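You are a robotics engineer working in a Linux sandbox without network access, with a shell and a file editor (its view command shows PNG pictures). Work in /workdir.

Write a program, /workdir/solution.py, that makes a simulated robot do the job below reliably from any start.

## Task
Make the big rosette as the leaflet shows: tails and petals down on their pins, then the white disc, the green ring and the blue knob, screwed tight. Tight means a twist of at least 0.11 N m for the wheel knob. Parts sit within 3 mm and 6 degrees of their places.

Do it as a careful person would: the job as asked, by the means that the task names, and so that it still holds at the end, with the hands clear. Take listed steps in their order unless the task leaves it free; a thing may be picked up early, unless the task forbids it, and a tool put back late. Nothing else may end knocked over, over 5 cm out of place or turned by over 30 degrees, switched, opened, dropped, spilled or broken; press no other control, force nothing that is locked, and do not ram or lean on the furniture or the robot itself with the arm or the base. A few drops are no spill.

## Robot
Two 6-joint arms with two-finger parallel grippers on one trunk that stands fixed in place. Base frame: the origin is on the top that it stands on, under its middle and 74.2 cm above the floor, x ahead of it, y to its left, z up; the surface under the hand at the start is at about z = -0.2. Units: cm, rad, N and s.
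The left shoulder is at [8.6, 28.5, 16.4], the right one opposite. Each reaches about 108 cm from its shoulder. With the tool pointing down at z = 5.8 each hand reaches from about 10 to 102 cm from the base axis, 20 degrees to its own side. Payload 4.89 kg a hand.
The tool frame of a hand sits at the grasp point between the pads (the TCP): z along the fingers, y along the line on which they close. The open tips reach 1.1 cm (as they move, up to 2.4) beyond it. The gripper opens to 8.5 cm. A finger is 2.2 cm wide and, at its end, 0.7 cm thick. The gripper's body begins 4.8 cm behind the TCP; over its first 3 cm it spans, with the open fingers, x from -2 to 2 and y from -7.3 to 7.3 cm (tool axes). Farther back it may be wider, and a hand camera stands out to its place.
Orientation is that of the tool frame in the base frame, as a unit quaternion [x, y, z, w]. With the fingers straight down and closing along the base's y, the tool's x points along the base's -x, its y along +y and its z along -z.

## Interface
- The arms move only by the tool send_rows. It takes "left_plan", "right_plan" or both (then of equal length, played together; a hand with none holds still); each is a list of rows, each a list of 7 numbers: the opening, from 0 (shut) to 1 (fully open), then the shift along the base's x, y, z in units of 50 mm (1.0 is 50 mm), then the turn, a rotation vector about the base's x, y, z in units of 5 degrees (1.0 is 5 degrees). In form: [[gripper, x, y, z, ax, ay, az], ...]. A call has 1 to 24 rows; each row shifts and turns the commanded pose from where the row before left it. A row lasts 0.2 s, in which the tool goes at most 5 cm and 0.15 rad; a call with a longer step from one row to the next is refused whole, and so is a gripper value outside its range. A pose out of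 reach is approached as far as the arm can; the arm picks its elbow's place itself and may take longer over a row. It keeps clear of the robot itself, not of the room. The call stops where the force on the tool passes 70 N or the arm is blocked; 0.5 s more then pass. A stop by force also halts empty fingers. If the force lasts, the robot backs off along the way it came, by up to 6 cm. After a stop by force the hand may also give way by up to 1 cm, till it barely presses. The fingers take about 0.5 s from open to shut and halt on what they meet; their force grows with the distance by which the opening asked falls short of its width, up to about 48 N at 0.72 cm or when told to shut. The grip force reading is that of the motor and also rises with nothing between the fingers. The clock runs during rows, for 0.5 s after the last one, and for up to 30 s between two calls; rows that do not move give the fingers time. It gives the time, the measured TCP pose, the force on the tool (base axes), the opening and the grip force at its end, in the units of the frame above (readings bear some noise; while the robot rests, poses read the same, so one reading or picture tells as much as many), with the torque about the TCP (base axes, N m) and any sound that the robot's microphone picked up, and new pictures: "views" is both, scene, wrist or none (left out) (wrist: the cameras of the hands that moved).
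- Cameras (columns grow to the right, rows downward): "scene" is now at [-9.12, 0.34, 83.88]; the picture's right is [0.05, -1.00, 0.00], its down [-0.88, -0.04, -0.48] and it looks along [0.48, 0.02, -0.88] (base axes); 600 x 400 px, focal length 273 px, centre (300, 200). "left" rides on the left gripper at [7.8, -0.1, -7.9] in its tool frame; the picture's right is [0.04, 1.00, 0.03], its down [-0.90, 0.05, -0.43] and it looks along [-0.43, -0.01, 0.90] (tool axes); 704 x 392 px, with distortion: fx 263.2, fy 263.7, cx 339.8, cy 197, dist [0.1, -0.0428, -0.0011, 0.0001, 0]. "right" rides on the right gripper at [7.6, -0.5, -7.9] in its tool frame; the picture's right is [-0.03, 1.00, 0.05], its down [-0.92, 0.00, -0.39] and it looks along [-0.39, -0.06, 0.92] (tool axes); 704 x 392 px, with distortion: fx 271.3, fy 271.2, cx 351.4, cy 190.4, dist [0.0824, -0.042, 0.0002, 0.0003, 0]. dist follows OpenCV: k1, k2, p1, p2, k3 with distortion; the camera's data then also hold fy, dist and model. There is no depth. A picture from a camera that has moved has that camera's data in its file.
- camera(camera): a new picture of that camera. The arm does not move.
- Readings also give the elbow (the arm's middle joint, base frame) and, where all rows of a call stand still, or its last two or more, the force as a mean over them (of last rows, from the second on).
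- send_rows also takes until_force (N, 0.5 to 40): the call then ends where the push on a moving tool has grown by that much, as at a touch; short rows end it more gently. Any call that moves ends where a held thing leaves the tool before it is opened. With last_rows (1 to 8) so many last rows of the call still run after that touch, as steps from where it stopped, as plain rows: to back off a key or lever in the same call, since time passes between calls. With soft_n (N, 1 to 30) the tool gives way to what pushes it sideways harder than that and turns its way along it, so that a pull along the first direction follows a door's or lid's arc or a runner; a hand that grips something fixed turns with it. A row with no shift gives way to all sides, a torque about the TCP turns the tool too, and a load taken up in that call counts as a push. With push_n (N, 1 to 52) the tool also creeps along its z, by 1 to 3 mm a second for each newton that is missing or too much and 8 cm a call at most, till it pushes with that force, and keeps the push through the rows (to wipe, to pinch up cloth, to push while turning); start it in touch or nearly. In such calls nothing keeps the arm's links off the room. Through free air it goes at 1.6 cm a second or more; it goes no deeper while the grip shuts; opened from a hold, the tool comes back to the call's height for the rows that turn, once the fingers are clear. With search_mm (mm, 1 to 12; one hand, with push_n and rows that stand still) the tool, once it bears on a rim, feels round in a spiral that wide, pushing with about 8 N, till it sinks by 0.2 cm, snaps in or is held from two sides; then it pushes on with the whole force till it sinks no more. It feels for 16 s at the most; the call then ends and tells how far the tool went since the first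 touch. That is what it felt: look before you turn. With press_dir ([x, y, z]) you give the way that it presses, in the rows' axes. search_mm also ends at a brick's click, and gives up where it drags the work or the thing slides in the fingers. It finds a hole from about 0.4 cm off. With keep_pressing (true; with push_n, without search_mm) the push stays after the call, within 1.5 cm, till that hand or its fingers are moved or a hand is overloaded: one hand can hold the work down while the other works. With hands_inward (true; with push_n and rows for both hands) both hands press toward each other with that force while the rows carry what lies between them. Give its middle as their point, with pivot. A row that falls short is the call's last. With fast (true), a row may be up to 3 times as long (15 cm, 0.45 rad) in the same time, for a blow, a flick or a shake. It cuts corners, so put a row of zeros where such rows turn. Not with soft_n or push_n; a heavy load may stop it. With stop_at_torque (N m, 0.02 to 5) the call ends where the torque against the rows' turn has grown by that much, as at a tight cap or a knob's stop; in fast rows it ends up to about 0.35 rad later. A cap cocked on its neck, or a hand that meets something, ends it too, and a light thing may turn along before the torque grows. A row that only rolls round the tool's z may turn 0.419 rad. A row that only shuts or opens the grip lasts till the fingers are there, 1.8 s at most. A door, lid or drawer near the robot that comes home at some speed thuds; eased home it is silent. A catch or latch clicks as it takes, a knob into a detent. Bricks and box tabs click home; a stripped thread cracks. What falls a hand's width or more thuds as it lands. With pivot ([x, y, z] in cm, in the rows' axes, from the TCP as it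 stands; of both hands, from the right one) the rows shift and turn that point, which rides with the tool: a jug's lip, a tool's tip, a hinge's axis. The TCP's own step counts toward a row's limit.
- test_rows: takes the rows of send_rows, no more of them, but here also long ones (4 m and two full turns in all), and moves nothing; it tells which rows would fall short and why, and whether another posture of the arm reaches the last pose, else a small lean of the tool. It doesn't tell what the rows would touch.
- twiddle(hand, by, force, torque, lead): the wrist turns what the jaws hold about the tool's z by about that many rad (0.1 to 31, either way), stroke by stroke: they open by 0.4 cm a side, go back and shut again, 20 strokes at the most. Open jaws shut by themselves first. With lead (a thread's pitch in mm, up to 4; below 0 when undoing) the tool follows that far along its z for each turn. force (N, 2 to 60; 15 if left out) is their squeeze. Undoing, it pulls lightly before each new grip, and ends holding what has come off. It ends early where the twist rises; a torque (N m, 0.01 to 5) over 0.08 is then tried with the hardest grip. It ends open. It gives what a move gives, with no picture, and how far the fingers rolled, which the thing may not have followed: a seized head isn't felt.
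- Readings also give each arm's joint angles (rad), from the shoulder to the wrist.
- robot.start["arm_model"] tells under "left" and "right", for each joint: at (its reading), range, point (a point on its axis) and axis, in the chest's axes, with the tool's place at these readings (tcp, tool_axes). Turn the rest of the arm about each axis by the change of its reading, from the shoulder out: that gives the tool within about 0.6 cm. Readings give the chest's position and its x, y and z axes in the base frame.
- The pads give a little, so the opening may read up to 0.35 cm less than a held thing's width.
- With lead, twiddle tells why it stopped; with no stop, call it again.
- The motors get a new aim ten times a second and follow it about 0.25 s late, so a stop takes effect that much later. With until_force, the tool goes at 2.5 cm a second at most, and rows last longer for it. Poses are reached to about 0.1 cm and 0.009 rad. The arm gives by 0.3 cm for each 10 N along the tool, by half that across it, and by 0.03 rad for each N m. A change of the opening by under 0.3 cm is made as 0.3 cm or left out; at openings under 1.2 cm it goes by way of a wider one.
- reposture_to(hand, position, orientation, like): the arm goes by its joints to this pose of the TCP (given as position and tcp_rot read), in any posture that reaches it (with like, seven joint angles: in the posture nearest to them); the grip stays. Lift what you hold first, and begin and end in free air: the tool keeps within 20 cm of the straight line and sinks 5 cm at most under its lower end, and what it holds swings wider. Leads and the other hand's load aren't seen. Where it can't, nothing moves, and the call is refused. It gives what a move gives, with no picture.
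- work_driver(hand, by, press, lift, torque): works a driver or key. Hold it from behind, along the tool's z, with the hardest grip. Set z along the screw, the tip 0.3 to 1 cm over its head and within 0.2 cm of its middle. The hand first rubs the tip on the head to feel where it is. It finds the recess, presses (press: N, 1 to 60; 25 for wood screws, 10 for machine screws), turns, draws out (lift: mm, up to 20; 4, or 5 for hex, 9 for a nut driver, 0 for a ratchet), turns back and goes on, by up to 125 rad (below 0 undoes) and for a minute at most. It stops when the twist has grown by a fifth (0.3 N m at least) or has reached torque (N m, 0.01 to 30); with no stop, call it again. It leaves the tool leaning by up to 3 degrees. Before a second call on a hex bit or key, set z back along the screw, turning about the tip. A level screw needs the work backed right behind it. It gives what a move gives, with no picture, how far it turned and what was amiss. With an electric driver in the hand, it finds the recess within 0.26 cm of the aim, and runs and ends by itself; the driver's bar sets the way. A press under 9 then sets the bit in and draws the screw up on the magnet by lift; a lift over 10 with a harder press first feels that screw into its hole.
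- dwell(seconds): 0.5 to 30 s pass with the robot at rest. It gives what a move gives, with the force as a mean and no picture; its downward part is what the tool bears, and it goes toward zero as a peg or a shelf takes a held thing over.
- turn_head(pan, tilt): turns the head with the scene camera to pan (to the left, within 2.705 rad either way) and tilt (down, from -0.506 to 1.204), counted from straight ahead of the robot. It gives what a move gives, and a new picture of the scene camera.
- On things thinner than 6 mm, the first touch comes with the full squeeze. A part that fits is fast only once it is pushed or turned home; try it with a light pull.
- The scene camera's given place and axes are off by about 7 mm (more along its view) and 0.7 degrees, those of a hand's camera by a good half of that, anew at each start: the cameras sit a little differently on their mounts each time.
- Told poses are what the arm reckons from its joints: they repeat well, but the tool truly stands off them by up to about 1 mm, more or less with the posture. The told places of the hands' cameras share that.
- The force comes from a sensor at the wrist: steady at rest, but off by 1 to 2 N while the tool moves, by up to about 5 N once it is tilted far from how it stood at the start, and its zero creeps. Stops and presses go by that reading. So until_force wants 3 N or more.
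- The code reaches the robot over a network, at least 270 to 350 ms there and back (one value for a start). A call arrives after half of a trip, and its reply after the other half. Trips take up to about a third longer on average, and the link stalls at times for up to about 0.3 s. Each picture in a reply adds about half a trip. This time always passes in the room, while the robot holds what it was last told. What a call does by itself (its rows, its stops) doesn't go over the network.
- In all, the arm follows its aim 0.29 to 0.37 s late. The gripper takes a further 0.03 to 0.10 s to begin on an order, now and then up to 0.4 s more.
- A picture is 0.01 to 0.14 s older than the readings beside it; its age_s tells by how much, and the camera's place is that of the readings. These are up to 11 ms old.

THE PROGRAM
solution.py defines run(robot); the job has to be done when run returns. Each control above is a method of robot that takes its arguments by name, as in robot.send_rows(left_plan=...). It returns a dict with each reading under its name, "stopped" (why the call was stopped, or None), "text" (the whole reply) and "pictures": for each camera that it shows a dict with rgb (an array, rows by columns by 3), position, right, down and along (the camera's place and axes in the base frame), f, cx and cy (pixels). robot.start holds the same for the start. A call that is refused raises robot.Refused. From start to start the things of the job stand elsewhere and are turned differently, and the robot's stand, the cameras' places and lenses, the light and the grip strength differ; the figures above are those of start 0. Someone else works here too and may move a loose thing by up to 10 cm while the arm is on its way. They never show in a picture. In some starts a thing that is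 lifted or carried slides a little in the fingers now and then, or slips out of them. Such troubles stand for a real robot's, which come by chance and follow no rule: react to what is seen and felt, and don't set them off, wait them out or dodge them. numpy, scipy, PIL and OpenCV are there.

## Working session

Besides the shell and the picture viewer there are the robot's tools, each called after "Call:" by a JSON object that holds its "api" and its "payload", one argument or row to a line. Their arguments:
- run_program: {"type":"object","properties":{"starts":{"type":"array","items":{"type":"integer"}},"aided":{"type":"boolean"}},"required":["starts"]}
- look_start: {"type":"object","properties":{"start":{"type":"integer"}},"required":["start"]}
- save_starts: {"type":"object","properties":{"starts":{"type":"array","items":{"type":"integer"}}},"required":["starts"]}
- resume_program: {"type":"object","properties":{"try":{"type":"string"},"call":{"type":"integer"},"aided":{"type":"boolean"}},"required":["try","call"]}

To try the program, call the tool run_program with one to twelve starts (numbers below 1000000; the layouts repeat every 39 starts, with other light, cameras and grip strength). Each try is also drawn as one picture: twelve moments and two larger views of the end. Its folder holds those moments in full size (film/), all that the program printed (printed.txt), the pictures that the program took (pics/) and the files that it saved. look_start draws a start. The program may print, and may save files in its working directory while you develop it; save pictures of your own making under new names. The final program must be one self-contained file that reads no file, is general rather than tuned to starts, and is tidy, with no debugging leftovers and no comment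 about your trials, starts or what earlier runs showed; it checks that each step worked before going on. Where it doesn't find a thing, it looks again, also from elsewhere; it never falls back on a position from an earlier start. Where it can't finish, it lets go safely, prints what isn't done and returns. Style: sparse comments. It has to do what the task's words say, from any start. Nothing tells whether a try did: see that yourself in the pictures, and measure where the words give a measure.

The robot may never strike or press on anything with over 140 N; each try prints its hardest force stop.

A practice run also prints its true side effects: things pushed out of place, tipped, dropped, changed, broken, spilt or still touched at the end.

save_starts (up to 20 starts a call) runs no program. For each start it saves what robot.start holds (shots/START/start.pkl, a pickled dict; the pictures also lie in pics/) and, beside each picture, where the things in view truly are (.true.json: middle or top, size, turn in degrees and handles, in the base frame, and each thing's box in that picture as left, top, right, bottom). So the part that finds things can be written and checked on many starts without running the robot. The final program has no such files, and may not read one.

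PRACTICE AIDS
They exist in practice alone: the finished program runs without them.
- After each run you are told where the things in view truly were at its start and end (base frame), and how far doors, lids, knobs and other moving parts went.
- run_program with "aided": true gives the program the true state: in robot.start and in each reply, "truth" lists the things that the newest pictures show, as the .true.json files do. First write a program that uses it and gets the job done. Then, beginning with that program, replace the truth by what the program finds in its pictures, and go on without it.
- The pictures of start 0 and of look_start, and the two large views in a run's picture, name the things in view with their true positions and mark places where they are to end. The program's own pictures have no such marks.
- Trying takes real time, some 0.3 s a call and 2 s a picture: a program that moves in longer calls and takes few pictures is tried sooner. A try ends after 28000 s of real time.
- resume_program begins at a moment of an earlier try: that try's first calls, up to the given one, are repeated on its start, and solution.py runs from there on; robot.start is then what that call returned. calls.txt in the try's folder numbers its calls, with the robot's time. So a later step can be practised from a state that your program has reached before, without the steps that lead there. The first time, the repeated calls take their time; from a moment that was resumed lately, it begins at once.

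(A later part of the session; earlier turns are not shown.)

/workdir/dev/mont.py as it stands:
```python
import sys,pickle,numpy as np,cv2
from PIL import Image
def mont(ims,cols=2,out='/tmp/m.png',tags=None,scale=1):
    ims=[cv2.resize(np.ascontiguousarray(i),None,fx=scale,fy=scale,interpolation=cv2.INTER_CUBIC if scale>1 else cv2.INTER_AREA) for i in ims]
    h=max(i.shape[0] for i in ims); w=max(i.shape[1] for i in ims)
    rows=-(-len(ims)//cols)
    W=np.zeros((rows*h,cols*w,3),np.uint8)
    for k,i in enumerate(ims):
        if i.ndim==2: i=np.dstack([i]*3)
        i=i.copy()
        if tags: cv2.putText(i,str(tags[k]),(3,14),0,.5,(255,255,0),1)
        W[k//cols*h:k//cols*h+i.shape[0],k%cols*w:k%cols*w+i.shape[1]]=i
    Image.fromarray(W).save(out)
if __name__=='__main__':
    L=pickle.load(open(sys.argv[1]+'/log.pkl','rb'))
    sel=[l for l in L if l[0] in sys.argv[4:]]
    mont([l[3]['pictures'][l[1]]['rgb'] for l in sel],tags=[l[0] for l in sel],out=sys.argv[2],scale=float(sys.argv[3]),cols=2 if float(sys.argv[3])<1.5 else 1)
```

```bash
cd /workdir && cat dev/p1_vision.py; cat dev/p4_drop.py dev/p9_trace.py dev/build.sh dev/tr.sh
```

```text
"""Makes the big rosette. Parts are found, gripped and seated by fitting their outlines to hand camera pictures."""
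import copy
import itertools
from collections import namedtuple

import cv2
import numpy as np
from numpy.linalg import inv, norm
from scipy.ndimage import gaussian_filter1d
from scipy.spatial.transform import Rotation

DEG = np.pi / 180


# Poses are 4x4 matrices, lengths are in cm.

def pose_of(position, axes):
    pose = np.eye(4)
    pose[:3, :3], pose[:3, 3] = axes, position
    return pose


def shift(x=0.0, y=0.0, z=0.0):
    return pose_of([x, y, z], np.eye(3))


def turn(x=0.0, y=0.0, z=0.0):
    return pose_of(0, Rotation.from_rotvec([x, y, z]).as_matrix())


def nudge(step):
    return pose_of(step[:3], Rotation.from_rotvec(step[3:6]).as_matrix())


def step_between(a, b):
    """Shift and rotation vector, in the outer axes, that lead from pose a to pose b."""
    return np.r_[b[:3, 3] - a[:3, 3], Rotation.from_matrix(b[:3, :3] @ a[:3, :3].T).as_rotvec()]


def stepped(pose, step):
    return pose_of(pose[:3, 3] + step[:3], nudge(step)[:3, :3] @ pose[:3, :3])


def carry(pose, points):
    return np.asarray(points) @ pose[:3, :3].T + pose[:3, 3]


def heading(pose):
    return np.arctan2(pose[1, 0], pose[0, 0])


def tilt(pose):
    return np.arccos(np.clip(abs(pose[2, 2]), 0, 1))


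def level(pose):
    return shift(*pose[:3, 3]) @ turn(z=heading(pose))


def apart(a, b):
    return norm(a[:2, 3] - b[:2, 3])


def lifted(points, z):
    return np.c_[points, np.broadcast_to(z, len(points))]


# A shape is a list of upright prisms, each with samples of its outline. Those with corners are solid.
# blue_side is -1 where an outline is bluer inside, 1 where it is bluer outside, and 0 where it may be either.

Prism = namedtuple("Prism", "points normals low high weight corners blue_side", defaults=[0])
BEVEL = 0.06


def disk(radius, low, high, count, at=(0, 0), blue_side=0):
    angles = (np.arange(count) + 0.5) * 2 * np.pi / count
    normals = np.c_[np.cos(angles), np.sin(angles)]
    points = radius * normals + at
    return Prism(points, normals, low, high, 1.0, points if high > low else None, blue_side)


def slab(corners, counts, low, high):
    corners = np.array(corners, float)
    points, normals = [], []
    for a, b, count in zip(corners, np.roll(corners, -1, 0), counts):
        points += [a + (b - a) * (i + 1) / (count + 1) for i in range(count)]
        normals += [(b - a)[::-1] * [1, -1] / norm(b - a)] * count
    return Prism(np.array(points), np.array(normals), low, high, 1.0, corners)


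def brass_tips(points, height):
    return Prism(np.array(points), np.zeros((len(points), 2)), height, height, 1.3, None)


def moved(shape, pose, scale=1.0, weight=1.0):
    axes, at, z = pose[:2, :2].T, pose[:2, 3], pose[2, 3]
    return [Prism(scale * p.points @ axes + at, p.normals @ axes, scale * p.low + z, scale * p.high + z,
                  p.weight * weight, None if p.corners is None else scale * p.corners @ axes + at, p.blue_side)
            for p in shape]


# The kit's proportions; its size is measured at each start. Tails and petals point along their x, holes behind.
HOLES = {"tail": [(-4.5, 0), (-1.5, 0)], "petal": [(-2.4, 0), (-0.8, 0)],
         "disc": [(0, 0)], "ring": [(0, 0)], "knob": [(0, 0)]}
SEATS = {"tail": [shift(7.7 - 0.4 * abs(k), 2.9 * k, 0.8) @ turn(z=14 * DEG * k) @ shift(4.5) for k in (-1, 0, 1)],
         "petal": [turn(z=60 * DEG * k) @ shift(5.3, 0, 1.6) for k in range(6)],
         "disc": [shift(z=2.4)], "ring": [shift(z=3.0)], "knob": [shift(z=4.0)]}
PINS = {kind: np.vstack([carry(seat, lifted(HOLES[kind], 0))[:, :2] for seat in SEATS[kind]])
        for kind in ("tail", "petal")}
PETAL_SIDE = [(-3.5, 0.59), (-1.3, 1.89), (0.3, 2.34), (1.5, 2.24), (2.5, 1.68), (3.2, 0.9)]
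SHAPES = {
    "backing": [disk(6.2, 0, 1.6, 90),
                slab([(5.5, -3.82), (12.6, -4.86), (13.5, -4), (13.5, 4), (12.6, 4.86), (5.5, 3.82)],
                     [14, 0, 16, 0, 14, 0], 0, 0.8),
                disk(0.355, 1.6, 4.93, 16), brass_tips(PINS["petal"], 2.36)]
               + [disk(0.235, 0.8, 1.45, 8, pin) for pin in PINS["tail"]],
    "tail": [slab([(-5.5, -1.19), (5.5, -1.19), (4.1, 0), (5.5, 1.19), (-5.5, 1.19)], [16, 4, 4, 16, 6], 0, 0.8)]
            + [disk(0.272, 0.8, 0.8, 10, hole) for hole in HOLES["tail"]],
    "petal": [slab([(x, -y) for x, y in PETAL_SIDE] + [(3.53, 0)] + PETAL_SIDE[::-1],
                   [6, 4, 3, 3, 2, 2, 2, 2, 3, 3, 4, 6, 3], 0, 0.8)]
             + [disk(0.272, 0.8, 0.8, 10, hole) for hole in HOLES["petal"]],
    "disc": [disk(4.99, 0, 0.6, 64), disk(1.49, 0.6, 1.6, 24), disk(0.42, 1.6, 1.6, 14)],
    "ring": [disk(2.895, 0, 0.95, 48), disk(1.548, 0.95, 0.95, 30)],
    "knob": [disk(1.895, 0, 1.4, 36, blue_side=-1), disk(1.515, 1.4, 1.4, 30, blue_side=1)],
}
ROUND = ("disc", "ring", "knob")

# The leaflet's border and printed grid, and where its view from above shows the three tails.
LEAFLET = [slab([(left, low), (right, low), (right, high), (left, high)], counts, 0, 0)
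           for left, right, low, high, counts in ((-21, 21, 0.45, 30.45, (14, 10, 10, 10)),
                                                  (-20.05, 20.05, 1.25, 14.35, (10, 5, 14, 5)),
                                                  (-10.05, 10.05, 1.25, 27.45, (0, 12, 6, 10)),
                                                  (0, 20.05, 1.25, 27.45, (0, 0, 0, 12)))]
DRAWN_TAILS = [np.linspace((15.08 + 1.5 * k, 4.0, 0), (15.08 + 1.85 * k, 2.6, 0), 6) for k in (-1, 0, 1)]


def tip_reach(width):
    """How far the finger tips stand beyond the TCP at this opening."""
    return np.sqrt(5.715 ** 2 - (width / 2 - 0.53) ** 2) - 3.29


def finger_solids(tool, width):
    tip, half = tip_reach(width), width / 2
    blocks = [[(1.1, half, half + 0.8, tip), (1.1, half, half + 1.6, tip - 3.8)],
              [(1.4, half, half + 2.2, tip - 3.6), (2.0, min(half, 1.0), half + 3.6, -4.8)]]
    return [carry(tool, [(sx * x, side * y, z) for x, y0, y1, z in block for sx in (-1, 1) for y in (y0, y1)])
            for block in blocks for side in (-1, 1)]


def solid(prism, pose):
    return carry(pose, np.r_[lifted(prism.corners, prism.low), lifted(prism.corners, prism.high)])


def contrast(slope, colour, brightness):
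    """Edge strength that counts a change of hue in full and a mere shadow little."""
    hue = (np.cross(slope, colour) ** 2).sum(-1) / brightness ** 2
    return np.sqrt(hue + 0.04 * (slope ** 2).sum(-1)) / brightness


def told_pose(picture):
    axes = np.c_[picture["right"], picture["down"], picture["along"]]
    return pose_of(picture["position"], Rotation.from_matrix(axes).as_matrix())


class View:
    """A hand camera's picture. The mount's error is an array shared by all views of that camera."""

    def __init__(self, picture, mount, mount_error, width):
        self.rgb = np.asarray(picture["rgb"], np.float32)
        self.focal = np.array([picture["f"], picture.get("fy", picture["f"])])
        self.centre = np.array([picture["cx"], picture["cy"]]) - 0.5
        self.dist = picture.get("dist", np.zeros(5))
        self.told, self.mount_error = told_pose(picture), mount_error
        self.tool = self.told @ inv(mount)
        self.screens = finger_solids(self.tool, width)
        rows, columns = self.rgb.shape[:2]
        spots = np.mgrid[60:columns - 60:30, 20:rows * 2 // 3:20].reshape(2, -1).T
        self.grain = np.median(self.profiles(spots, np.tile([0.6, 0.8], (len(spots), 1)), 4)[1])

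    @property
    def pose(self):
        return self.told @ nudge(self.mount_error)

    def seen_from(self, frame):
        view = copy.copy(self)
        view.told, view.screens = inv(frame) @ self.told, [carry(inv(frame), body) for body in self.screens]
        return view

    def project(self, points, camera=None):
        local = carry(inv(self.pose if camera is None else camera), points)
        depth = np.maximum(local[..., 2], 0.5)
        x, y = local[..., 0] / depth, local[..., 1] / depth
        r2 = np.minimum(x * x + y * y, 2.5)
        k1, k2, p1, p2, k3 = self.dist
        gain = 1 + r2 * (k1 + r2 * (k2 + r2 * k3))
        bent = [x * gain + 2 * p1 * x * y + p2 * (r2 + 2 * x * x), y * gain + p1 * (r2 + 2 * y * y) + 2 * p2 * x * y]
        return np.stack(bent, -1) * self.focal + self.centre

    def colours(self, pixels, image=None):
        pixels = pixels.astype(np.float32)
        return cv2.remap(self.rgb if image is None else image, pixels[..., 0], pixels[..., 1], cv2.INTER_CUBIC,
                         borderMode=cv2.BORDER_REPLICATE)

    def covers(self, body, pixels, margin):
        hull = cv2.convexHull(self.project(body).astype(np.float32))[:, 0]
        outward = (np.roll(hull, -1, 0) - hull)[:, ::-1] * [1, -1]
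        outward /= norm(outward, axis=1, keepdims=True) + 1e-9
        return (pixels @ outward.T - (hull * outward).sum(1)).max(-1) < margin

    def shows(self, pixels, screens=()):
        seen = ((pixels > 4) & (pixels < np.array(self.rgb.shape[1::-1]) - 5)).all(-1)
        seen &= norm((pixels - self.centre) / self.focal, axis=-1) < 1.4
        for body in [*self.screens, *screens]:
            seen &= ~self.covers(body, pixels, 4)
        return seen

    def profiles(self, pixels, normals, reach):
        """Offsets along the normals, the edge strength there, and how the colour turns toward blue."""
        offsets = np.arange(-reach - 2, reach + 2.1, 0.5)
        line = pixels[:, None] + offsets[:, None] * normals[:, None]
        along = (normals[:, ::-1] * [1, -1])[:, None]
        raw = sum(self.colours(line + k * along) for k in (-1, 0, 1)) / 3
        colour = gaussian_filter1d(raw, 1.6, axis=1, mode="nearest")
        slope = 2 * gaussian_filter1d(raw, 1.6, axis=1, order=1, mode="nearest")
        strength = contrast(slope, colour, norm(colour, axis=2).mean(1, keepdims=True) + 30)
        return offsets, strength, slope / (colour + 15) @ [-1, -1, 2]

    def edges(self, pixels, normals, reach, blue_sides):
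        """How far along each normal the likeliest edge lies; nan where there is none."""
        offsets, strength, bluing = self.profiles(pixels, normals, reach + 1)
        before, here, after = strength[:, 3:-5], strength[:, 4:-4], strength[:, 5:-3]
        peaks = np.where((here > before) & (here >= after) & (here > max(2.6 * self.grain, 0.004)), here, 0)
        peaks *= bluing[:, 4:-4] * blue_sides[:, None] >= 0
        best = np.arange(len(pixels)), (peaks * np.exp(-0.5 * (offsets[4:-4] / reach) ** 2)).argmax(1)
        fine = 0.25 * (before - after)[best] / np.minimum((before - 2 * here + after)[best], -1e-9)
        return np.where(peaks[best] > 0, offsets[4:-4][best[1]] + fine, np.nan)

    def brass(self, pixels, reach):
        """Offsets to the spots that are yellower than the orange around them; nan where there is none."""
        grid = np.mgrid[-10:10.1:0.5, -10:10.1:0.5].T
        radius = norm(grid, axis=-1)
        offsets = np.full(pixels.shape, np.nan)
        for i, pixel in enumerate(pixels):
            patch = self.colours(pixel + grid)
            red, green, _ = np.median(patch[radius > 8], 0) + 1
            yellow = cv2.GaussianBlur(patch[..., 1] - patch[..., 0] * green / red, (0, 0), 1.5)
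            noise = np.median(abs(yellow[radius > 8]))
            yellow *= radius < reach + 4
            if yellow.max() > max(5, 6 * noise) and red > 1.25 * green:
                mass = np.clip(yellow / yellow.max(), 0.35, 0.75) - 0.35
                offsets[i] = np.tensordot(mass, grid, 2) / mass.sum()
        return offsets

    def from_above(self, corner, cells, cell, z, screens=()):
        """The picture redrawn on a grid (x by y) at height z, and which cells are in sight."""
        grid = np.indices(cells).transpose(1, 2, 0) * cell + corner
        pixels = self.project(np.dstack([grid, np.full(cells, z)]))
        blur = max(0.5, 0.4 * cell * self.focal[0] / (self.pose[2, 3] - z))
        return self.colours(pixels, cv2.GaussianBlur(self.rgb, (0, 0), blur)), self.shows(pixels, screens)

    def edge_map(self, corner, cells, cell, z, screens=()):
        """Strength and direction of the edges on such a grid."""
        colour, seen = self.from_above(corner, cells, cell, z, screens)
        dx, dy = cv2.Sobel(colour, -1, 0, 1) / 8, cv2.Sobel(colour, -1, 1, 0) / 8
        brightness = cv2.blur(norm(colour, axis=2), (5, 5)) + 30
        xx, yy, rising, falling = (contrast(d, colour, brightness) ** 2 for d in (dx, dy, dx + dy, dx - dy))
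        return np.sqrt(xx + yy), np.arctan2((rising - falling) / 2, xx - yy) / 2, seen


def outline(view, shape, pose, screens=()):
    """Points, normals, weights and blue sides of the outline that the view should show, in the shape's frame."""
    eye = carry(inv(pose), view.pose[:3, 3])
    owner = np.concatenate([[i] * len(p.points) for i, p in enumerate(shape)])
    flat, normals = np.vstack([p.points for p in shape]), np.vstack([p.normals for p in shape])
    low, high, weights, blue_sides = np.array([(p.low, p.high, p.weight, p.blue_side) for p in shape])[owner].T
    facing = ((eye[:2] - flat) * normals).sum(1)
    z = np.where(facing > 0, low, high)
    slant = np.arctan2(facing, eye[2] - z)
    bevel = np.c_[normals * (np.cos(slant) - 1)[:, None], np.sign(slant) - np.sin(slant)]
    points = lifted(flat, z) + BEVEL * (high > low)[:, None] * bevel
    # A wall's foot is easily confused with its upper edge.
    weights = weights * np.where((high - low) * slant > 0.05, 0.4, 1)
    pixels = view.project(carry(pose, points))
    seen = view.shows(pixels, screens) & (weights > 0)
    for i, prism in enumerate(shape):
        if prism.corners is not None:
            seen &= ~(view.covers(solid(prism, pose), pixels, 3) & (z < prism.high - 0.01) & (owner != i))
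    return points[seen], normals[seen], weights[seen], blue_sides[seen]


Matches = namedtuple("Matches", "points normals targets weights share")


def match(view, shape, pose, reach, screens=()):
    """Pairs the outline with the picture's edges; share tells how much of it lies right on one."""
    points, normals, weights, blue_sides = outline(view, shape, pose, screens)
    if len(points) < 12:
        return Matches(np.zeros((0, 3)), np.zeros((0, 2)), np.zeros(0), np.zeros(0), 0.0)
    pixels = view.project(carry(pose, points))
    along = view.project(carry(pose, points + 0.01 * lifted(normals[:, ::-1] * [-1, 1], 0))) - pixels
    across = along[:, ::-1] * [-1, 1] / (norm(along, axis=1, keepdims=True) + 1e-12)
    offsets = view.edges(pixels, across, reach, blue_sides)
    lines, tips = np.flatnonzero(normals.any(1)), np.flatnonzero(~normals.any(1))
    order = np.r_[lines, np.repeat(tips, 2)]
    offsets = np.r_[offsets[lines], view.brass(pixels[tips], min(reach, 4)).ravel()]
    across = np.r_[across[lines], np.tile(np.eye(2), (len(tips), 1))]
    found = np.isfinite(offsets)
    share = np.average(abs(offsets) < 1.2, weights=weights[order])
    targets = (pixels[order] * across).sum(1) + offsets
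< truncated lines 310-314 >
...matches.targets


def refine(errors, weights, values, spread, tolerance):
    """Robust least squares; spread is how far each value is expected to be from zero."""
    spread = np.maximum(spread, 1e-6)
    start = errors(values)
    slopes = np.stack([errors(values + 1e-5 * unit) - start for unit in np.eye(len(values))], 1) / 1e-5
    change = np.zeros(len(values))
    for k in (3, 2, 1.5, 1, 1, 1):
        trust = weights ** 2 / (1 + ((start + slopes @ change) / (k * tolerance)) ** 2) ** 2
        change = np.linalg.solve(slopes.T * trust @ slopes + np.diag(spread ** -2.0),
                                 -slopes.T * trust @ start - values / spread ** 2)
    return values + change


Fit = namedtuple("Fit", "pose share")
LYING = (2, 2, 0.5, 0.003, 0.003, 0.3)
TILTED = (0.4, 0.4, 1.0, 0.15, 0.15, 0.1)
ON_TABLE = (2, 2, 0.01, 0, 0, 0.3)


def fit(views, shape, guess, spread, reaches=(7, 4, 2, 2), held=None):
    """Draws the guessed pose onto the edges of all views. held are a gripped part's corners in the tool frame."""
    def match_all(reach):
        return [match(v, shape, guess @ nudge(values), reach, [] if held is None else [carry(v.tool, held)])
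                for v in views]

    values = np.zeros(6)
    for reach in reaches:
        found = match_all(reach)
        values = refine(lambda x: np.concatenate([misfit(v, m, guess @ nudge(x)) for v, m in zip(views, found)]),
                        np.concatenate([m.weights for m in found]), values, spread, reach / 2)
    return Fit(guess @ nudge(values), min(m.share for m in match_all(2)))


def best_of(fits, floor=-np.inf):
    possible = (found for found in fits if found.pose[2, 3] > floor)
    return max(possible, key=lambda found: found.share, default=Fit(np.eye(4), 0.0))


def fit_or_search(views, shape, guess, spread, wider, held=None, floor=-np.inf):
    """The plain fit, unless one from a scattered guess with the wider spread meets clearly more edges."""
    plain = best_of([fit(views, shape, guess, spread, held=held)], floor)
    if plain.share > 0.85:
        return plain
    scatter = np.random.default_rng(0).normal(size=(12, 6)) * np.linspace(0, 1.5, 12)[:, None] * wider
    other = best_of([fit(views, shape, guess @ nudge(step), wider, (14, 8, 4, 2, 2), held) for step in scatter], floor)
    return other if other.share > plain.share + 0.1 else plain


def calibrate(views, shape, guess, size_spread):
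    """Finds the error of the camera's mount from views all round a known shape, and that shape's pose and size."""
    count = len(views)
    spread = np.r_[2, 2, 1, 0, 0, 0.3, size_spread, [0.4] * 3, [0.005] * 3, [0.012] * 3 * count]
    values = np.zeros(len(spread))
    values[7:13] = views[0].mount_error

    def poses(x):
        return [shift(*slack) @ guess @ nudge(x) for slack in x[13:].reshape(count, 3)]

    def errors(x):
        return np.concatenate([misfit(v, m, pose, v.told @ nudge(x[7:13]), (1 + x[6]) / size)
                               for v, m, pose in zip(views, found, poses(x))])

    for reach in (16, 12, 8, 4, 2, 2, 2):
        size = 1 + values[6]
        sized = moved(shape[:2] if reach > 4 else shape, np.eye(4), size)
        found = [match(v, sized, pose, reach) for v, pose in zip(views, poses(values))]
        values = refine(errors, np.concatenate([m.weights for m in found]), values, spread, reach / 2)
        views[0].mount_error[:] = values[7:13]
    return Fit(guess @ nudge(values), min(m.share for m in found)), 1 + values[6]


def scan(view, shape, z, area, is_round, count, cell=0.15, screens=()):
    """The poses at height z in the area (two corners) where the shape's outline meets most edges."""
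    bins = 12
    samples = []
    for prism in shape:
        if prism.normals.any() and np.ptp(prism.points) and np.ptp(prism.points, axis=0).max() > 2:
            above = [p.corners.astype(np.float32) for p in shape if p.corners is not None and p.high > prism.high]
            samples += [(*point, np.arctan2(normal[1], normal[0]), round(prism.high, 1))
                        for point, normal in zip(prism.points, prism.normals)
                        if all(cv2.pointPolygonTest(c, tuple(point), False) < 0 for c in above)]
    samples = np.array(samples[::1 + len(samples) // 120])
    extent = norm(samples[:, :2], axis=1).max()
    pad = int(extent / cell) + 2
    corner = np.array(area[0], float)
    nx, ny = ((area[1] - corner) / cell).astype(int) + 1
    responses = {}
    for height in set(samples[:, 3]):
        strength, direction, seen = view.edge_map(corner - pad * cell, (nx + 2 * pad, ny + 2 * pad), cell,
                                                  z + height, screens)
        sure = strength ** 2 / (strength ** 2 + 0.015 ** 2)
        maps = [np.where(seen, sure * np.cos(direction - k * np.pi / bins) ** 8, 0.2) for k in range(bins)]
        responses[height] = [cv2.blur(cv2.dilate(m.astype(np.float32), np.ones((3, 3))), (2, 2)) for m in maps]
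    best, best_angle = np.zeros((nx, ny), np.float32), np.zeros((nx, ny))
    for angle in np.linspace(0, 2 * np.pi, 1 if is_round else int(2.4 * extent / cell), endpoint=False):
        cells = np.rint(samples[:, :2] @ turn(z=angle)[:2, :2].T / cell).astype(int) + pad
        kinds = np.rint((samples[:, 2] + angle) * bins / np.pi).astype(int) % bins
        score = np.zeros((nx, ny), np.float32)
        for (i, j), k, height in zip(cells, kinds, samples[:, 3]):
            score += responses[height][k][i:i + nx, j:j + ny]
        best_angle[score > best] = angle
        best = np.maximum(best, score)
    window = np.ones((2 * int(1.2 / cell) + 1,) * 2)
    peaks = np.argwhere((best == cv2.dilate(best, window)) & (best > 0.3 * len(samples)))
    peaks = sorted(map(tuple, peaks), key=lambda peak: -best[peak])[:count]
    return [shift(*(corner + cell * np.array(peak)), z) @ turn(z=best_angle[peak]) for peak in peaks]


def find_leaflet(view, table):
    """The pose of the leaflet's face: x along its foot, y up the page, z toward the reader."""
    fits = []
    for x, angle in itertools.product(range(44, 65, 3), range(-105, -74, 6)):
        face = shift(x, 10, table) @ turn(z=angle * DEG) @ turn(x=60 * DEG)
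        fits += [fit([view], LEAFLET, face @ guess, (3, 3, 3, 0.01, 0.1, 0.1), (12, 7, 4, 2))
                 for guess in scan(view.seen_from(face), LEAFLET, 0, ((-24, -2), (24, 2)), True, 1, 0.4)]
    return best_of(fits)


def paint(views, points):
    """The colour at these points; the paler samples are left out, as they may be glare."""
    samples = np.vstack([view.colours(view.project(points)[None])[0][view.shows(view.project(points))]
                         for view in views])
    samples = np.log(np.maximum(samples, 0) + 8) if len(samples) else np.zeros((1, 3))
    return np.median(samples[np.argsort(np.ptp(samples, axis=1))[len(samples) // 3:]], 0)


def likeness(colour, name):
    """Positive where the colour is the named one."""
    red, green, blue = colour
    return {"blue": blue - max(red, green),
            "green": min(green - red - 0.25, green - blue),
            "orange": min(red - green - 0.2, red - blue - 0.55),
            "white": min(0.5 - abs(red - blue), 0.24 - abs(red - green))}[name]


class Clutter:
    """The strong edges that a view shows around a place, but for known solids and specks (area in cm2)."""

    def __init__(self, view, centre, extent, z, known=(), faint=0.018, speck=0.0):
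        self.cell = 0.15 if view.pose[2, 3] - z < 30 else 0.2
        self.corner = centre - extent
        strength, _, self.seen = view.edge_map(self.corner, (int(2 * extent / self.cell),) * 2, self.cell, z, known)
        inner = cv2.erode(self.seen.astype(np.uint8), np.ones((3, 3))) > 0
        strength = cv2.blur(strength * inner, (3, 3))
        busy = strength > max(faint, 2.2 * np.median(np.r_[0, strength[inner]]))
        labels = cv2.connectedComponents(busy.astype(np.uint8))[1]
        calm = ~busy | (np.bincount(labels.ravel())[labels] * self.cell ** 2 < speck)
        self.distance = np.minimum(cv2.distanceTransform(calm.astype(np.uint8), cv2.DIST_L2, 5) * self.cell, 10)

    def clearance(self, points, unseen):
        cells = np.rint((points[..., :2] - self.corner) / self.cell).astype(int).clip(0, len(self.seen) - 1)
        cells = cells[..., 0], cells[..., 1]
        return np.minimum(self.distance[cells], np.where(self.seen[cells], 10, unseen))


# ---- practice only: lets parts fall ----
_rng = None
_go, _add = Arm.go, Job.add
def _add2(job, step, attempt):
    global _rng, _job
    _job = job
    if _rng is None: _rng = np.random.default_rng(int(abs(job.robot.start["left_position"][0]) * 100) + SEED)
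    if attempt == 0: job.drop = _rng.choice(['end', 'end', 'end', 'any', 'low'])
    return _add(job, step, attempt)
def _go2(arm, *poses, pace=3.5, views="none"):
    job = globals().get('_job'); who = _sys._getframe(2).f_code.co_name + _sys._getframe(1).f_code.co_name
    if job and job.held and job.drop:
        first = 'line_up' in who and pace > SLOW
        if first if job.drop == 'any' or (job.drop == 'end' and job.held not in ROUND) else (not first and ('line_up' in who or 'lower' in who)):
            steps = arm.steps(poses, pace)
            n = _rng.integers(1, len(steps)) if job.drop == 'any' or not first else max(1, len(steps) - _rng.integers(1, 6))
            job.drop = None
            arm.send(steps[:n]); arm.opening = (arm.width + 0.5) / FULL_OPENING; arm.send([np.zeros(6)]); arm.grip(0)
            _log('DROP', job.held, [(t['centre'], t['yaw'], t['tilt']) for t in _T['calls'][-1][2].get('truth') or [] if job.held in t['name'] and 'tray' not in t['name'] and norm(t['centre'][:2] - (arm.pose @ job.grip)[:2, 3]) < 5])
            raise Setback.__new__(Setback)
    return _go(arm, *poses, pace=pace, views=views)
Arm.go, Job.add = _go2, _add2
SEED = 0


# ---- development tracer ----
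import pickle as _pk, sys as _sys, traceback as _tb, time as _time
_T = dict(calls=[], fits=[], lines=[], n=0)
def _r(x, k=2): return np.round(np.asarray(x, float), k).tolist()
def _log(*a): _T['lines'].append(' '.join(str(x) for x in a))
def _who():
    f = _sys._getframe(2); out = []
    while f:
        n = f.f_code.co_name
        if n == 'run': break
        if n[0] not in '<_' and n not in ('send', 'wrapped', 'persist', 'add', 'go', 'best_of', 'fit_or_search'): out.append(n)
        f = f.f_back
    return '/'.join(out[::-1][-3:])
class _Spy:
    def __init__(s, robot):
        s._r, s.start, s.Refused = robot, robot.start, robot.Refused
        s._keep('start', {}, robot.start)
    def _keep(s, name, kw, r):
        for c, p in (r.get('pictures') or {}).items(): p['id'] = (_T['n'], c)
        q = dict(r); q['pictures'] = {c: {k: v for k, v in p.items() if k != 'rgb'} for c, p in (r.get('pictures') or {}).items()}
        _T['calls'].append((name, kw, q))
    def __getattr__(s, name):
        def wrapped(**kw):
            _T['n'] += 1
            try: r = getattr(s._r, name)(**kw)
            except s.Refused as e:
                _log(_T['n'], name, 'REFUSED', e); _T['calls'].append((name, kw, None)); raise
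            s._keep(name, kw, r)
            h = kw.get('hand') or ('left' if 'left_plan' in kw else 'right')
            o = {k: v for k, v in kw.items() if 'plan' not in k and k not in ('views', 'hand', 'pivot')}
            if h + '_position' in r:
                extra = {k: (v[:22] if k == 'stopped' and 'changed by as much' in v else v) for k, v in r.items() if not k.startswith(('left_', 'right_', 'left joints', 'right joints', 'stops so', 'stopped in', 'chest', 'head', 'text', 'pictures', 'truth', 'time')) and v}
                _log(_T['n'], f"t{r['time']:.0f}", _who(), h[0], o or '', 'p', r[h + '_position'], 'w', r[h + '_grip_width'], 'F', _r(r[h + '_wrist_force'], 1), 'M', r[h + '_moment'], extra or '')
                if 'pivot' in kw: _log('      ', [(t['name'][-4:], t['centre'], t['yaw'], t['tilt']) for t in r.get('truth') or [] if t['name'][-4:] in ('knob', 'king')])
            elif name != 'camera': _log(_T['n'], _who(), r['text'][:200].replace('\n', ' | '))
            return r
        return wrapped
_vi = View.__init__
def _init(s, picture, mount, mount_error, width):
    _vi(s, picture, mount, mount_error, width); s.id = picture.get('id'); s.args = (mount, width)
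View.__init__ = _init
_fit = fit
def fit(views, shape, guess, spread, *a, **kw):
    f = _fit(views, shape, guess, spread, *a, **kw); w = _who()
    _T['fits'].append(dict(who=w, views=[(v.id, v.args, v.mount_error.copy()) for v in views], shape=[tuple(p) for p in shape], guess=guess, spread=spread, a=a, kw=kw, pose=f.pose, share=f.share))
    if 'sightings' not in w and 'leaflet' not in w and 'spot_' not in w and not (a and len(a[0]) == 5):
        d = inv(guess) @ f.pose
        _log('   fit', len(_T['fits']) - 1, w, [v.id[0] for v in views], f'share {f.share:.2f} at', _r(f.pose[:3, 3]), f'yaw {heading(f.pose) / DEG:.1f} tilt {tilt(f.pose) / DEG:.1f} d', _r(d[:3, 3]), _r(step_between(np.eye(4), d)[3:] / DEG, 1))
    return f
_fos = fit_or_search
def fit_or_search(views, shape, guess, *a, **kw):
    n = len(_T['fits']); f = _fos(views, shape, guess, *a, **kw)
    if not f.share: _log('   NOFIT'); return f
    k = [i for i in range(n, len(_T['fits'])) if _T['fits'][i]['pose'] is f.pose][0]; _T['fits'][k]['chosen'] = True
    if k > n:
        d = inv(guess) @ f.pose; _log('   WIDE', k, f'share {f.share:.2f} at', _r(f.pose[:3, 3]), 'd', _r(d[:3, 3]), _r(step_between(np.eye(4), d)[3:] / DEG, 1))
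    return f
_cal = calibrate
def calibrate(views, *a):
    f, s = _cal(views, *a)
    _log('   cal', [v.id[0] for v in views], f'share {f.share:.2f} size {s:.4f}', _r(f.pose[:3, 3]), f'{heading(f.pose) / DEG:.1f}', _r(views[0].mount_error, 3))
    return f, s
def _si(s, *a):
    Exception.__init__(s, *a); _log('!! SETBACK', *a); _print('@', _T['n'], *a)
Setback.__init__ = _si
_print = print
def print(*a): _log('>>', *a); _print(*a)
_run = run
def run(robot):
    t = _time.process_time()
    try: _run(_Spy(robot))
    except SystemError: pass
    except Exception: _print(_tb.format_exc()[-500:])
    finally:
        _print('calls', _T['n'], 'cpu', round(_time.process_time() - t))
        open('trace.txt', 'w').write('\n'.join(_T['lines']) + '\n'); _pk.dump(_T, open('trace.pkl', 'wb'))
#!/bin/bash
cd /workdir/dev
cat p1_vision.py p2_arm.py p3_job.py > lib.py
if [ "$1" = dev ]; then cat lib.py $2 p9_trace.py > ../solution.py; else cp lib.py ../solution.py; fi
python3 -m py_compile ../solution.py && wc -l ../solution.py; rm -rf ../__pycache__
#!/bin/bash
# tr.sh RUN from to [width]
awk -v a=$2 -v b=$3 '$1 ~ /^[0-9]+$/ {n=$1+0} n>=a && n<=b' /workdir/runs/$1/trace.txt | sed -e "s/{'until_force': \([0-9]*\)}/u\1/" -e "s/lower_onto_seat/los/" -e "s/left hand out of reach, approached as far as the arm can/OOR/" -e "s/right hand out of reach, approached as far as the arm can/OOR/" -e 's/, /,/g' -e "s/'stopped': 'stopped in/STOP/"| cut -c1-${4:-190}
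```

```bash
cd /workdir && for s in 3 1 5 4; do echo == $s; grep -n -E "DROP|SETBACK" runs/022_start$s/trace.txt | cut -c1-170 | awk '{k=$0; sub(/^[0-9]+:/,"",k); if(k==p){c++}else{if(c)print "   x"c+1; print $0; c=0}; p=k}' | head -40; done
```

```text
== 3
58:DROP tail [([31.3, 36.2, 0.3], -4.0, 4)]
74:!! SETBACK the fingers have missed
89:!! SETBACK something is in the way of the fingers
136:DROP tail [([22.5, 16.4, -0.1], -141.0, 21), ([22.6, 9.8, 0.3], -174.0, 0)]
154:!! SETBACK the left arm is held up
== 1
59:DROP tail [([20.0, -1.8, 0.4], -117.0, 180)]
113:DROP tail [([19.9, 5.4, -0.3], -144.0, 0)]
130:!! SETBACK something is in the way of the fingers
   x9
282:DROP tail [([25.9, 3.6, 1.7], -146.0, 20)]
299:!! SETBACK something is in the way of the fingers
346:DROP petal [([26.1, -15.7, -0.3], 1.0, 0)]
361:!! SETBACK something is in the way of the fingers
== 5
59:DROP tail []
   x2
158:DROP tail [([33.9, 43.8, 1.2], 103.0, 0)]
212:DROP petal [([34.2, 0.6, 0.1], 178.0, 0)]
228:!! SETBACK something is in the way of the fingers
== 4
61:DROP tail [([39.8, -0.7, 1.1], -73.0, 17)]
116:DROP tail []
167:DROP tail [([29.6, 22.2, 1.0], 54.0, 168)]
219:DROP petal [([41.7, 3.6, 1.5], -106.0, 1)]
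270:DROP petal [([46.5, 1.6, 0.8], -60.0, 20)]
324:DROP petal [([48.6, 12.9, 1.3], 21.0, 25)]
326:!! SETBACK the right arm is held up
376:DROP petal [([45.8, 7.7, 1.5], -41.0, 0), ([46.8, 12.9, 1.5], 18.0, 0), ([43.8, 10.7, 3.6], 71.0, 38)]
395:!! SETBACK something is in the way of the fingers
413:!! SETBACK the fingers have missed
   x2
489:DROP petal []
540:DROP petal [([33.8, 6.5, 1.2], -159.0, 23)]
601:DROP disc [([40.3, 3.7, 2.7], 16.0, 0)]
651:DROP ring [([40.2, 8.9, 3.0], -25.0, 0)]
699:!! SETBACK the knob needs another grip
727:DROP knob [([39.9, 3.2, 3.0], 158.0, 13)]
```

```bash
cd /workdir && cat dev/tv.py dev/ed.py; sed -n 305,318p dev/p1_vision.py
```

```text
import os; os.environ['OMP_NUM_THREADS']=os.environ['OPENBLAS_NUM_THREADS']='1'
import sys,pickle,time,glob; sys.path.insert(0,'/workdir/dev')
from lib import *
from mont import mont
from PIL import Image
np.set_printoptions(precision=3,suppress=True,linewidth=170)
class Run:
    def __init__(s,name):
        s.dir=glob.glob(f'/workdir/runs/{name}')[0]; s.name=name; s.T=pickle.load(open(s.dir+'/trace.pkl','rb')); s.fits=s.T['fits']; s.calls=s.T['calls']; s.files={}
        for c in ('left','right','scene'):
            ids=[(i,c) for i,k in enumerate(s.calls) if k[2] and c in k[2]['pictures']]
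            fs=sorted(glob.glob(f'{s.dir}/pics/*_{c}.png'),key=lambda f:int(os.path.basename(f).split('_')[0]))
            s.files.update(zip(ids[::-1],fs[::-1]))
    def pic(s,id):
        p=dict(s.calls[id[0]][2]['pictures'][id[1]]); p['rgb']=np.array(Image.open(s.files[id]).convert('RGB')); return p
    def view(s,rec):
        id,(mount,width),err=rec; v=View(s.pic(id),mount,err.copy(),width); v.id=id; v.truth=s.calls[id[0]][2].get('truth'); return v
    def get(s,i):
        f=s.fits[i]; return [s.view(r) for r in f['views']],[Prism(*p) for p in f['shape']],f
def draw(v,items,k=2,crop=None,screens=()):
    im=cv2.resize(np.clip(v.rgb*min(2,110/v.rgb.mean()),0,255).astype(np.uint8),None,fx=k,fy=k,interpolation=cv2.INTER_CUBIC); allp=[]
    for b in [*v.screens,*screens]: cv2.polylines(im,[cv2.convexHull(((v.project(b)+.5)*k).astype(np.int32))],True,(0,0,255))
    for sh,pose in items:
        p,n,w,_=outline(v,sh,pose,screens)
        if not len(p): continue
        px=(v.project(carry(pose,p))+.5)*k; allp.append(px)
        for u in px: cv2.circle(im,tuple(u.astype(int)),1,(255,0,255),-1)
        m=match(v,sh,pose,2,screens)
        if len(m.points):
          for u,e in zip((v.project(carry(pose,m.points))+.5)*k,misfit(v,m,pose)):
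            if abs(e)<1.2: cv2.circle(im,tuple(u.astype(int)),1,(0,255,255),-1)
    if crop and allp:
        a=np.vstack(allp); c=((a.min(0)+a.max(0))/2).astype(int); x=np.clip(c[0]-crop//2,0,im.shape[1]-crop); y=np.clip(c[1]-crop//2,0,max(0,im.shape[0]-crop)); im=im[y:y+crop,x:x+crop]
    return im
def show(items,k=1,crop=None,cols=2,out='/tmp/m.png'):
    ims=[];tags=[]
    for R,i in items:
        if isinstance(i,str):
            for f in [f for id,f in R.files.items() if id[0]==int(i[1:])]:
                ims.append(cv2.resize(np.array(Image.open(f).convert('RGB')),None,fx=k,fy=k)); tags.append(f'{R.name} {i}')
            continue
        vs,sh,f=R.get(i); h=f['kw'].get('held')
        for v in vs: ims.append(draw(v,[(sh,f['pose'])],k,crop,[] if h is None else [carry(v.tool,h)])); tags.append(f"{R.name} f{i} p{v.id[0]} {f['share']:.2f}")
    mont(ims,cols,out,tags)
if __name__=='__main__':
    R=Run(sys.argv[1]); k=float(sys.argv[2]); crop=int(sys.argv[3])
    show([(R,a if a[0]=='p' else int(a)) for a in sys.argv[4:]],k,crop,max(1,int(1450//(crop or 704*k))))
class Ed:
    def __init__(e,name): e.p='/workdir/dev/'+name; e.s=open(e.p).read()
    def __enter__(e): return e
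    def __exit__(e,t,*a):
        if t is None: open(e.p,'w').write(e.s)
    def rep(e,a,b):
        assert e.s.count(a)==1,(e.s.count(a),a); e.s=e.s.replace(a,b)
    def span(e,a,b,new):
        i=e.s.index(a); j=e.s.index(b,i+1) if b else len(e.s); e.s=e.s[:i]+new+e.s[j:]
    offsets = np.r_[offsets[lines], view.brass(pixels[tips], min(reach, 4)).ravel()]
    across = np.r_[across[lines], np.tile(np.eye(2), (len(tips), 1))]
    found = np.isfinite(offsets)
    share = np.average(abs(offsets) < 1.2, weights=weights[order])
    targets = (pixels[order] * across).sum(1) + offsets
    return Matches(points[order][found], across[found], targets[found], weights[order][found], share)


def misfit(view, matches, pose, camera=None, scale=1.0):
    return (view.project(carry(pose, scale * matches.points), camera) * matches.normals).sum(1) - matches.targets


def refine(errors, weights, values, spread, tolerance):
    """Robust least squares; spread is how far each value is expected to be from zero."""
```

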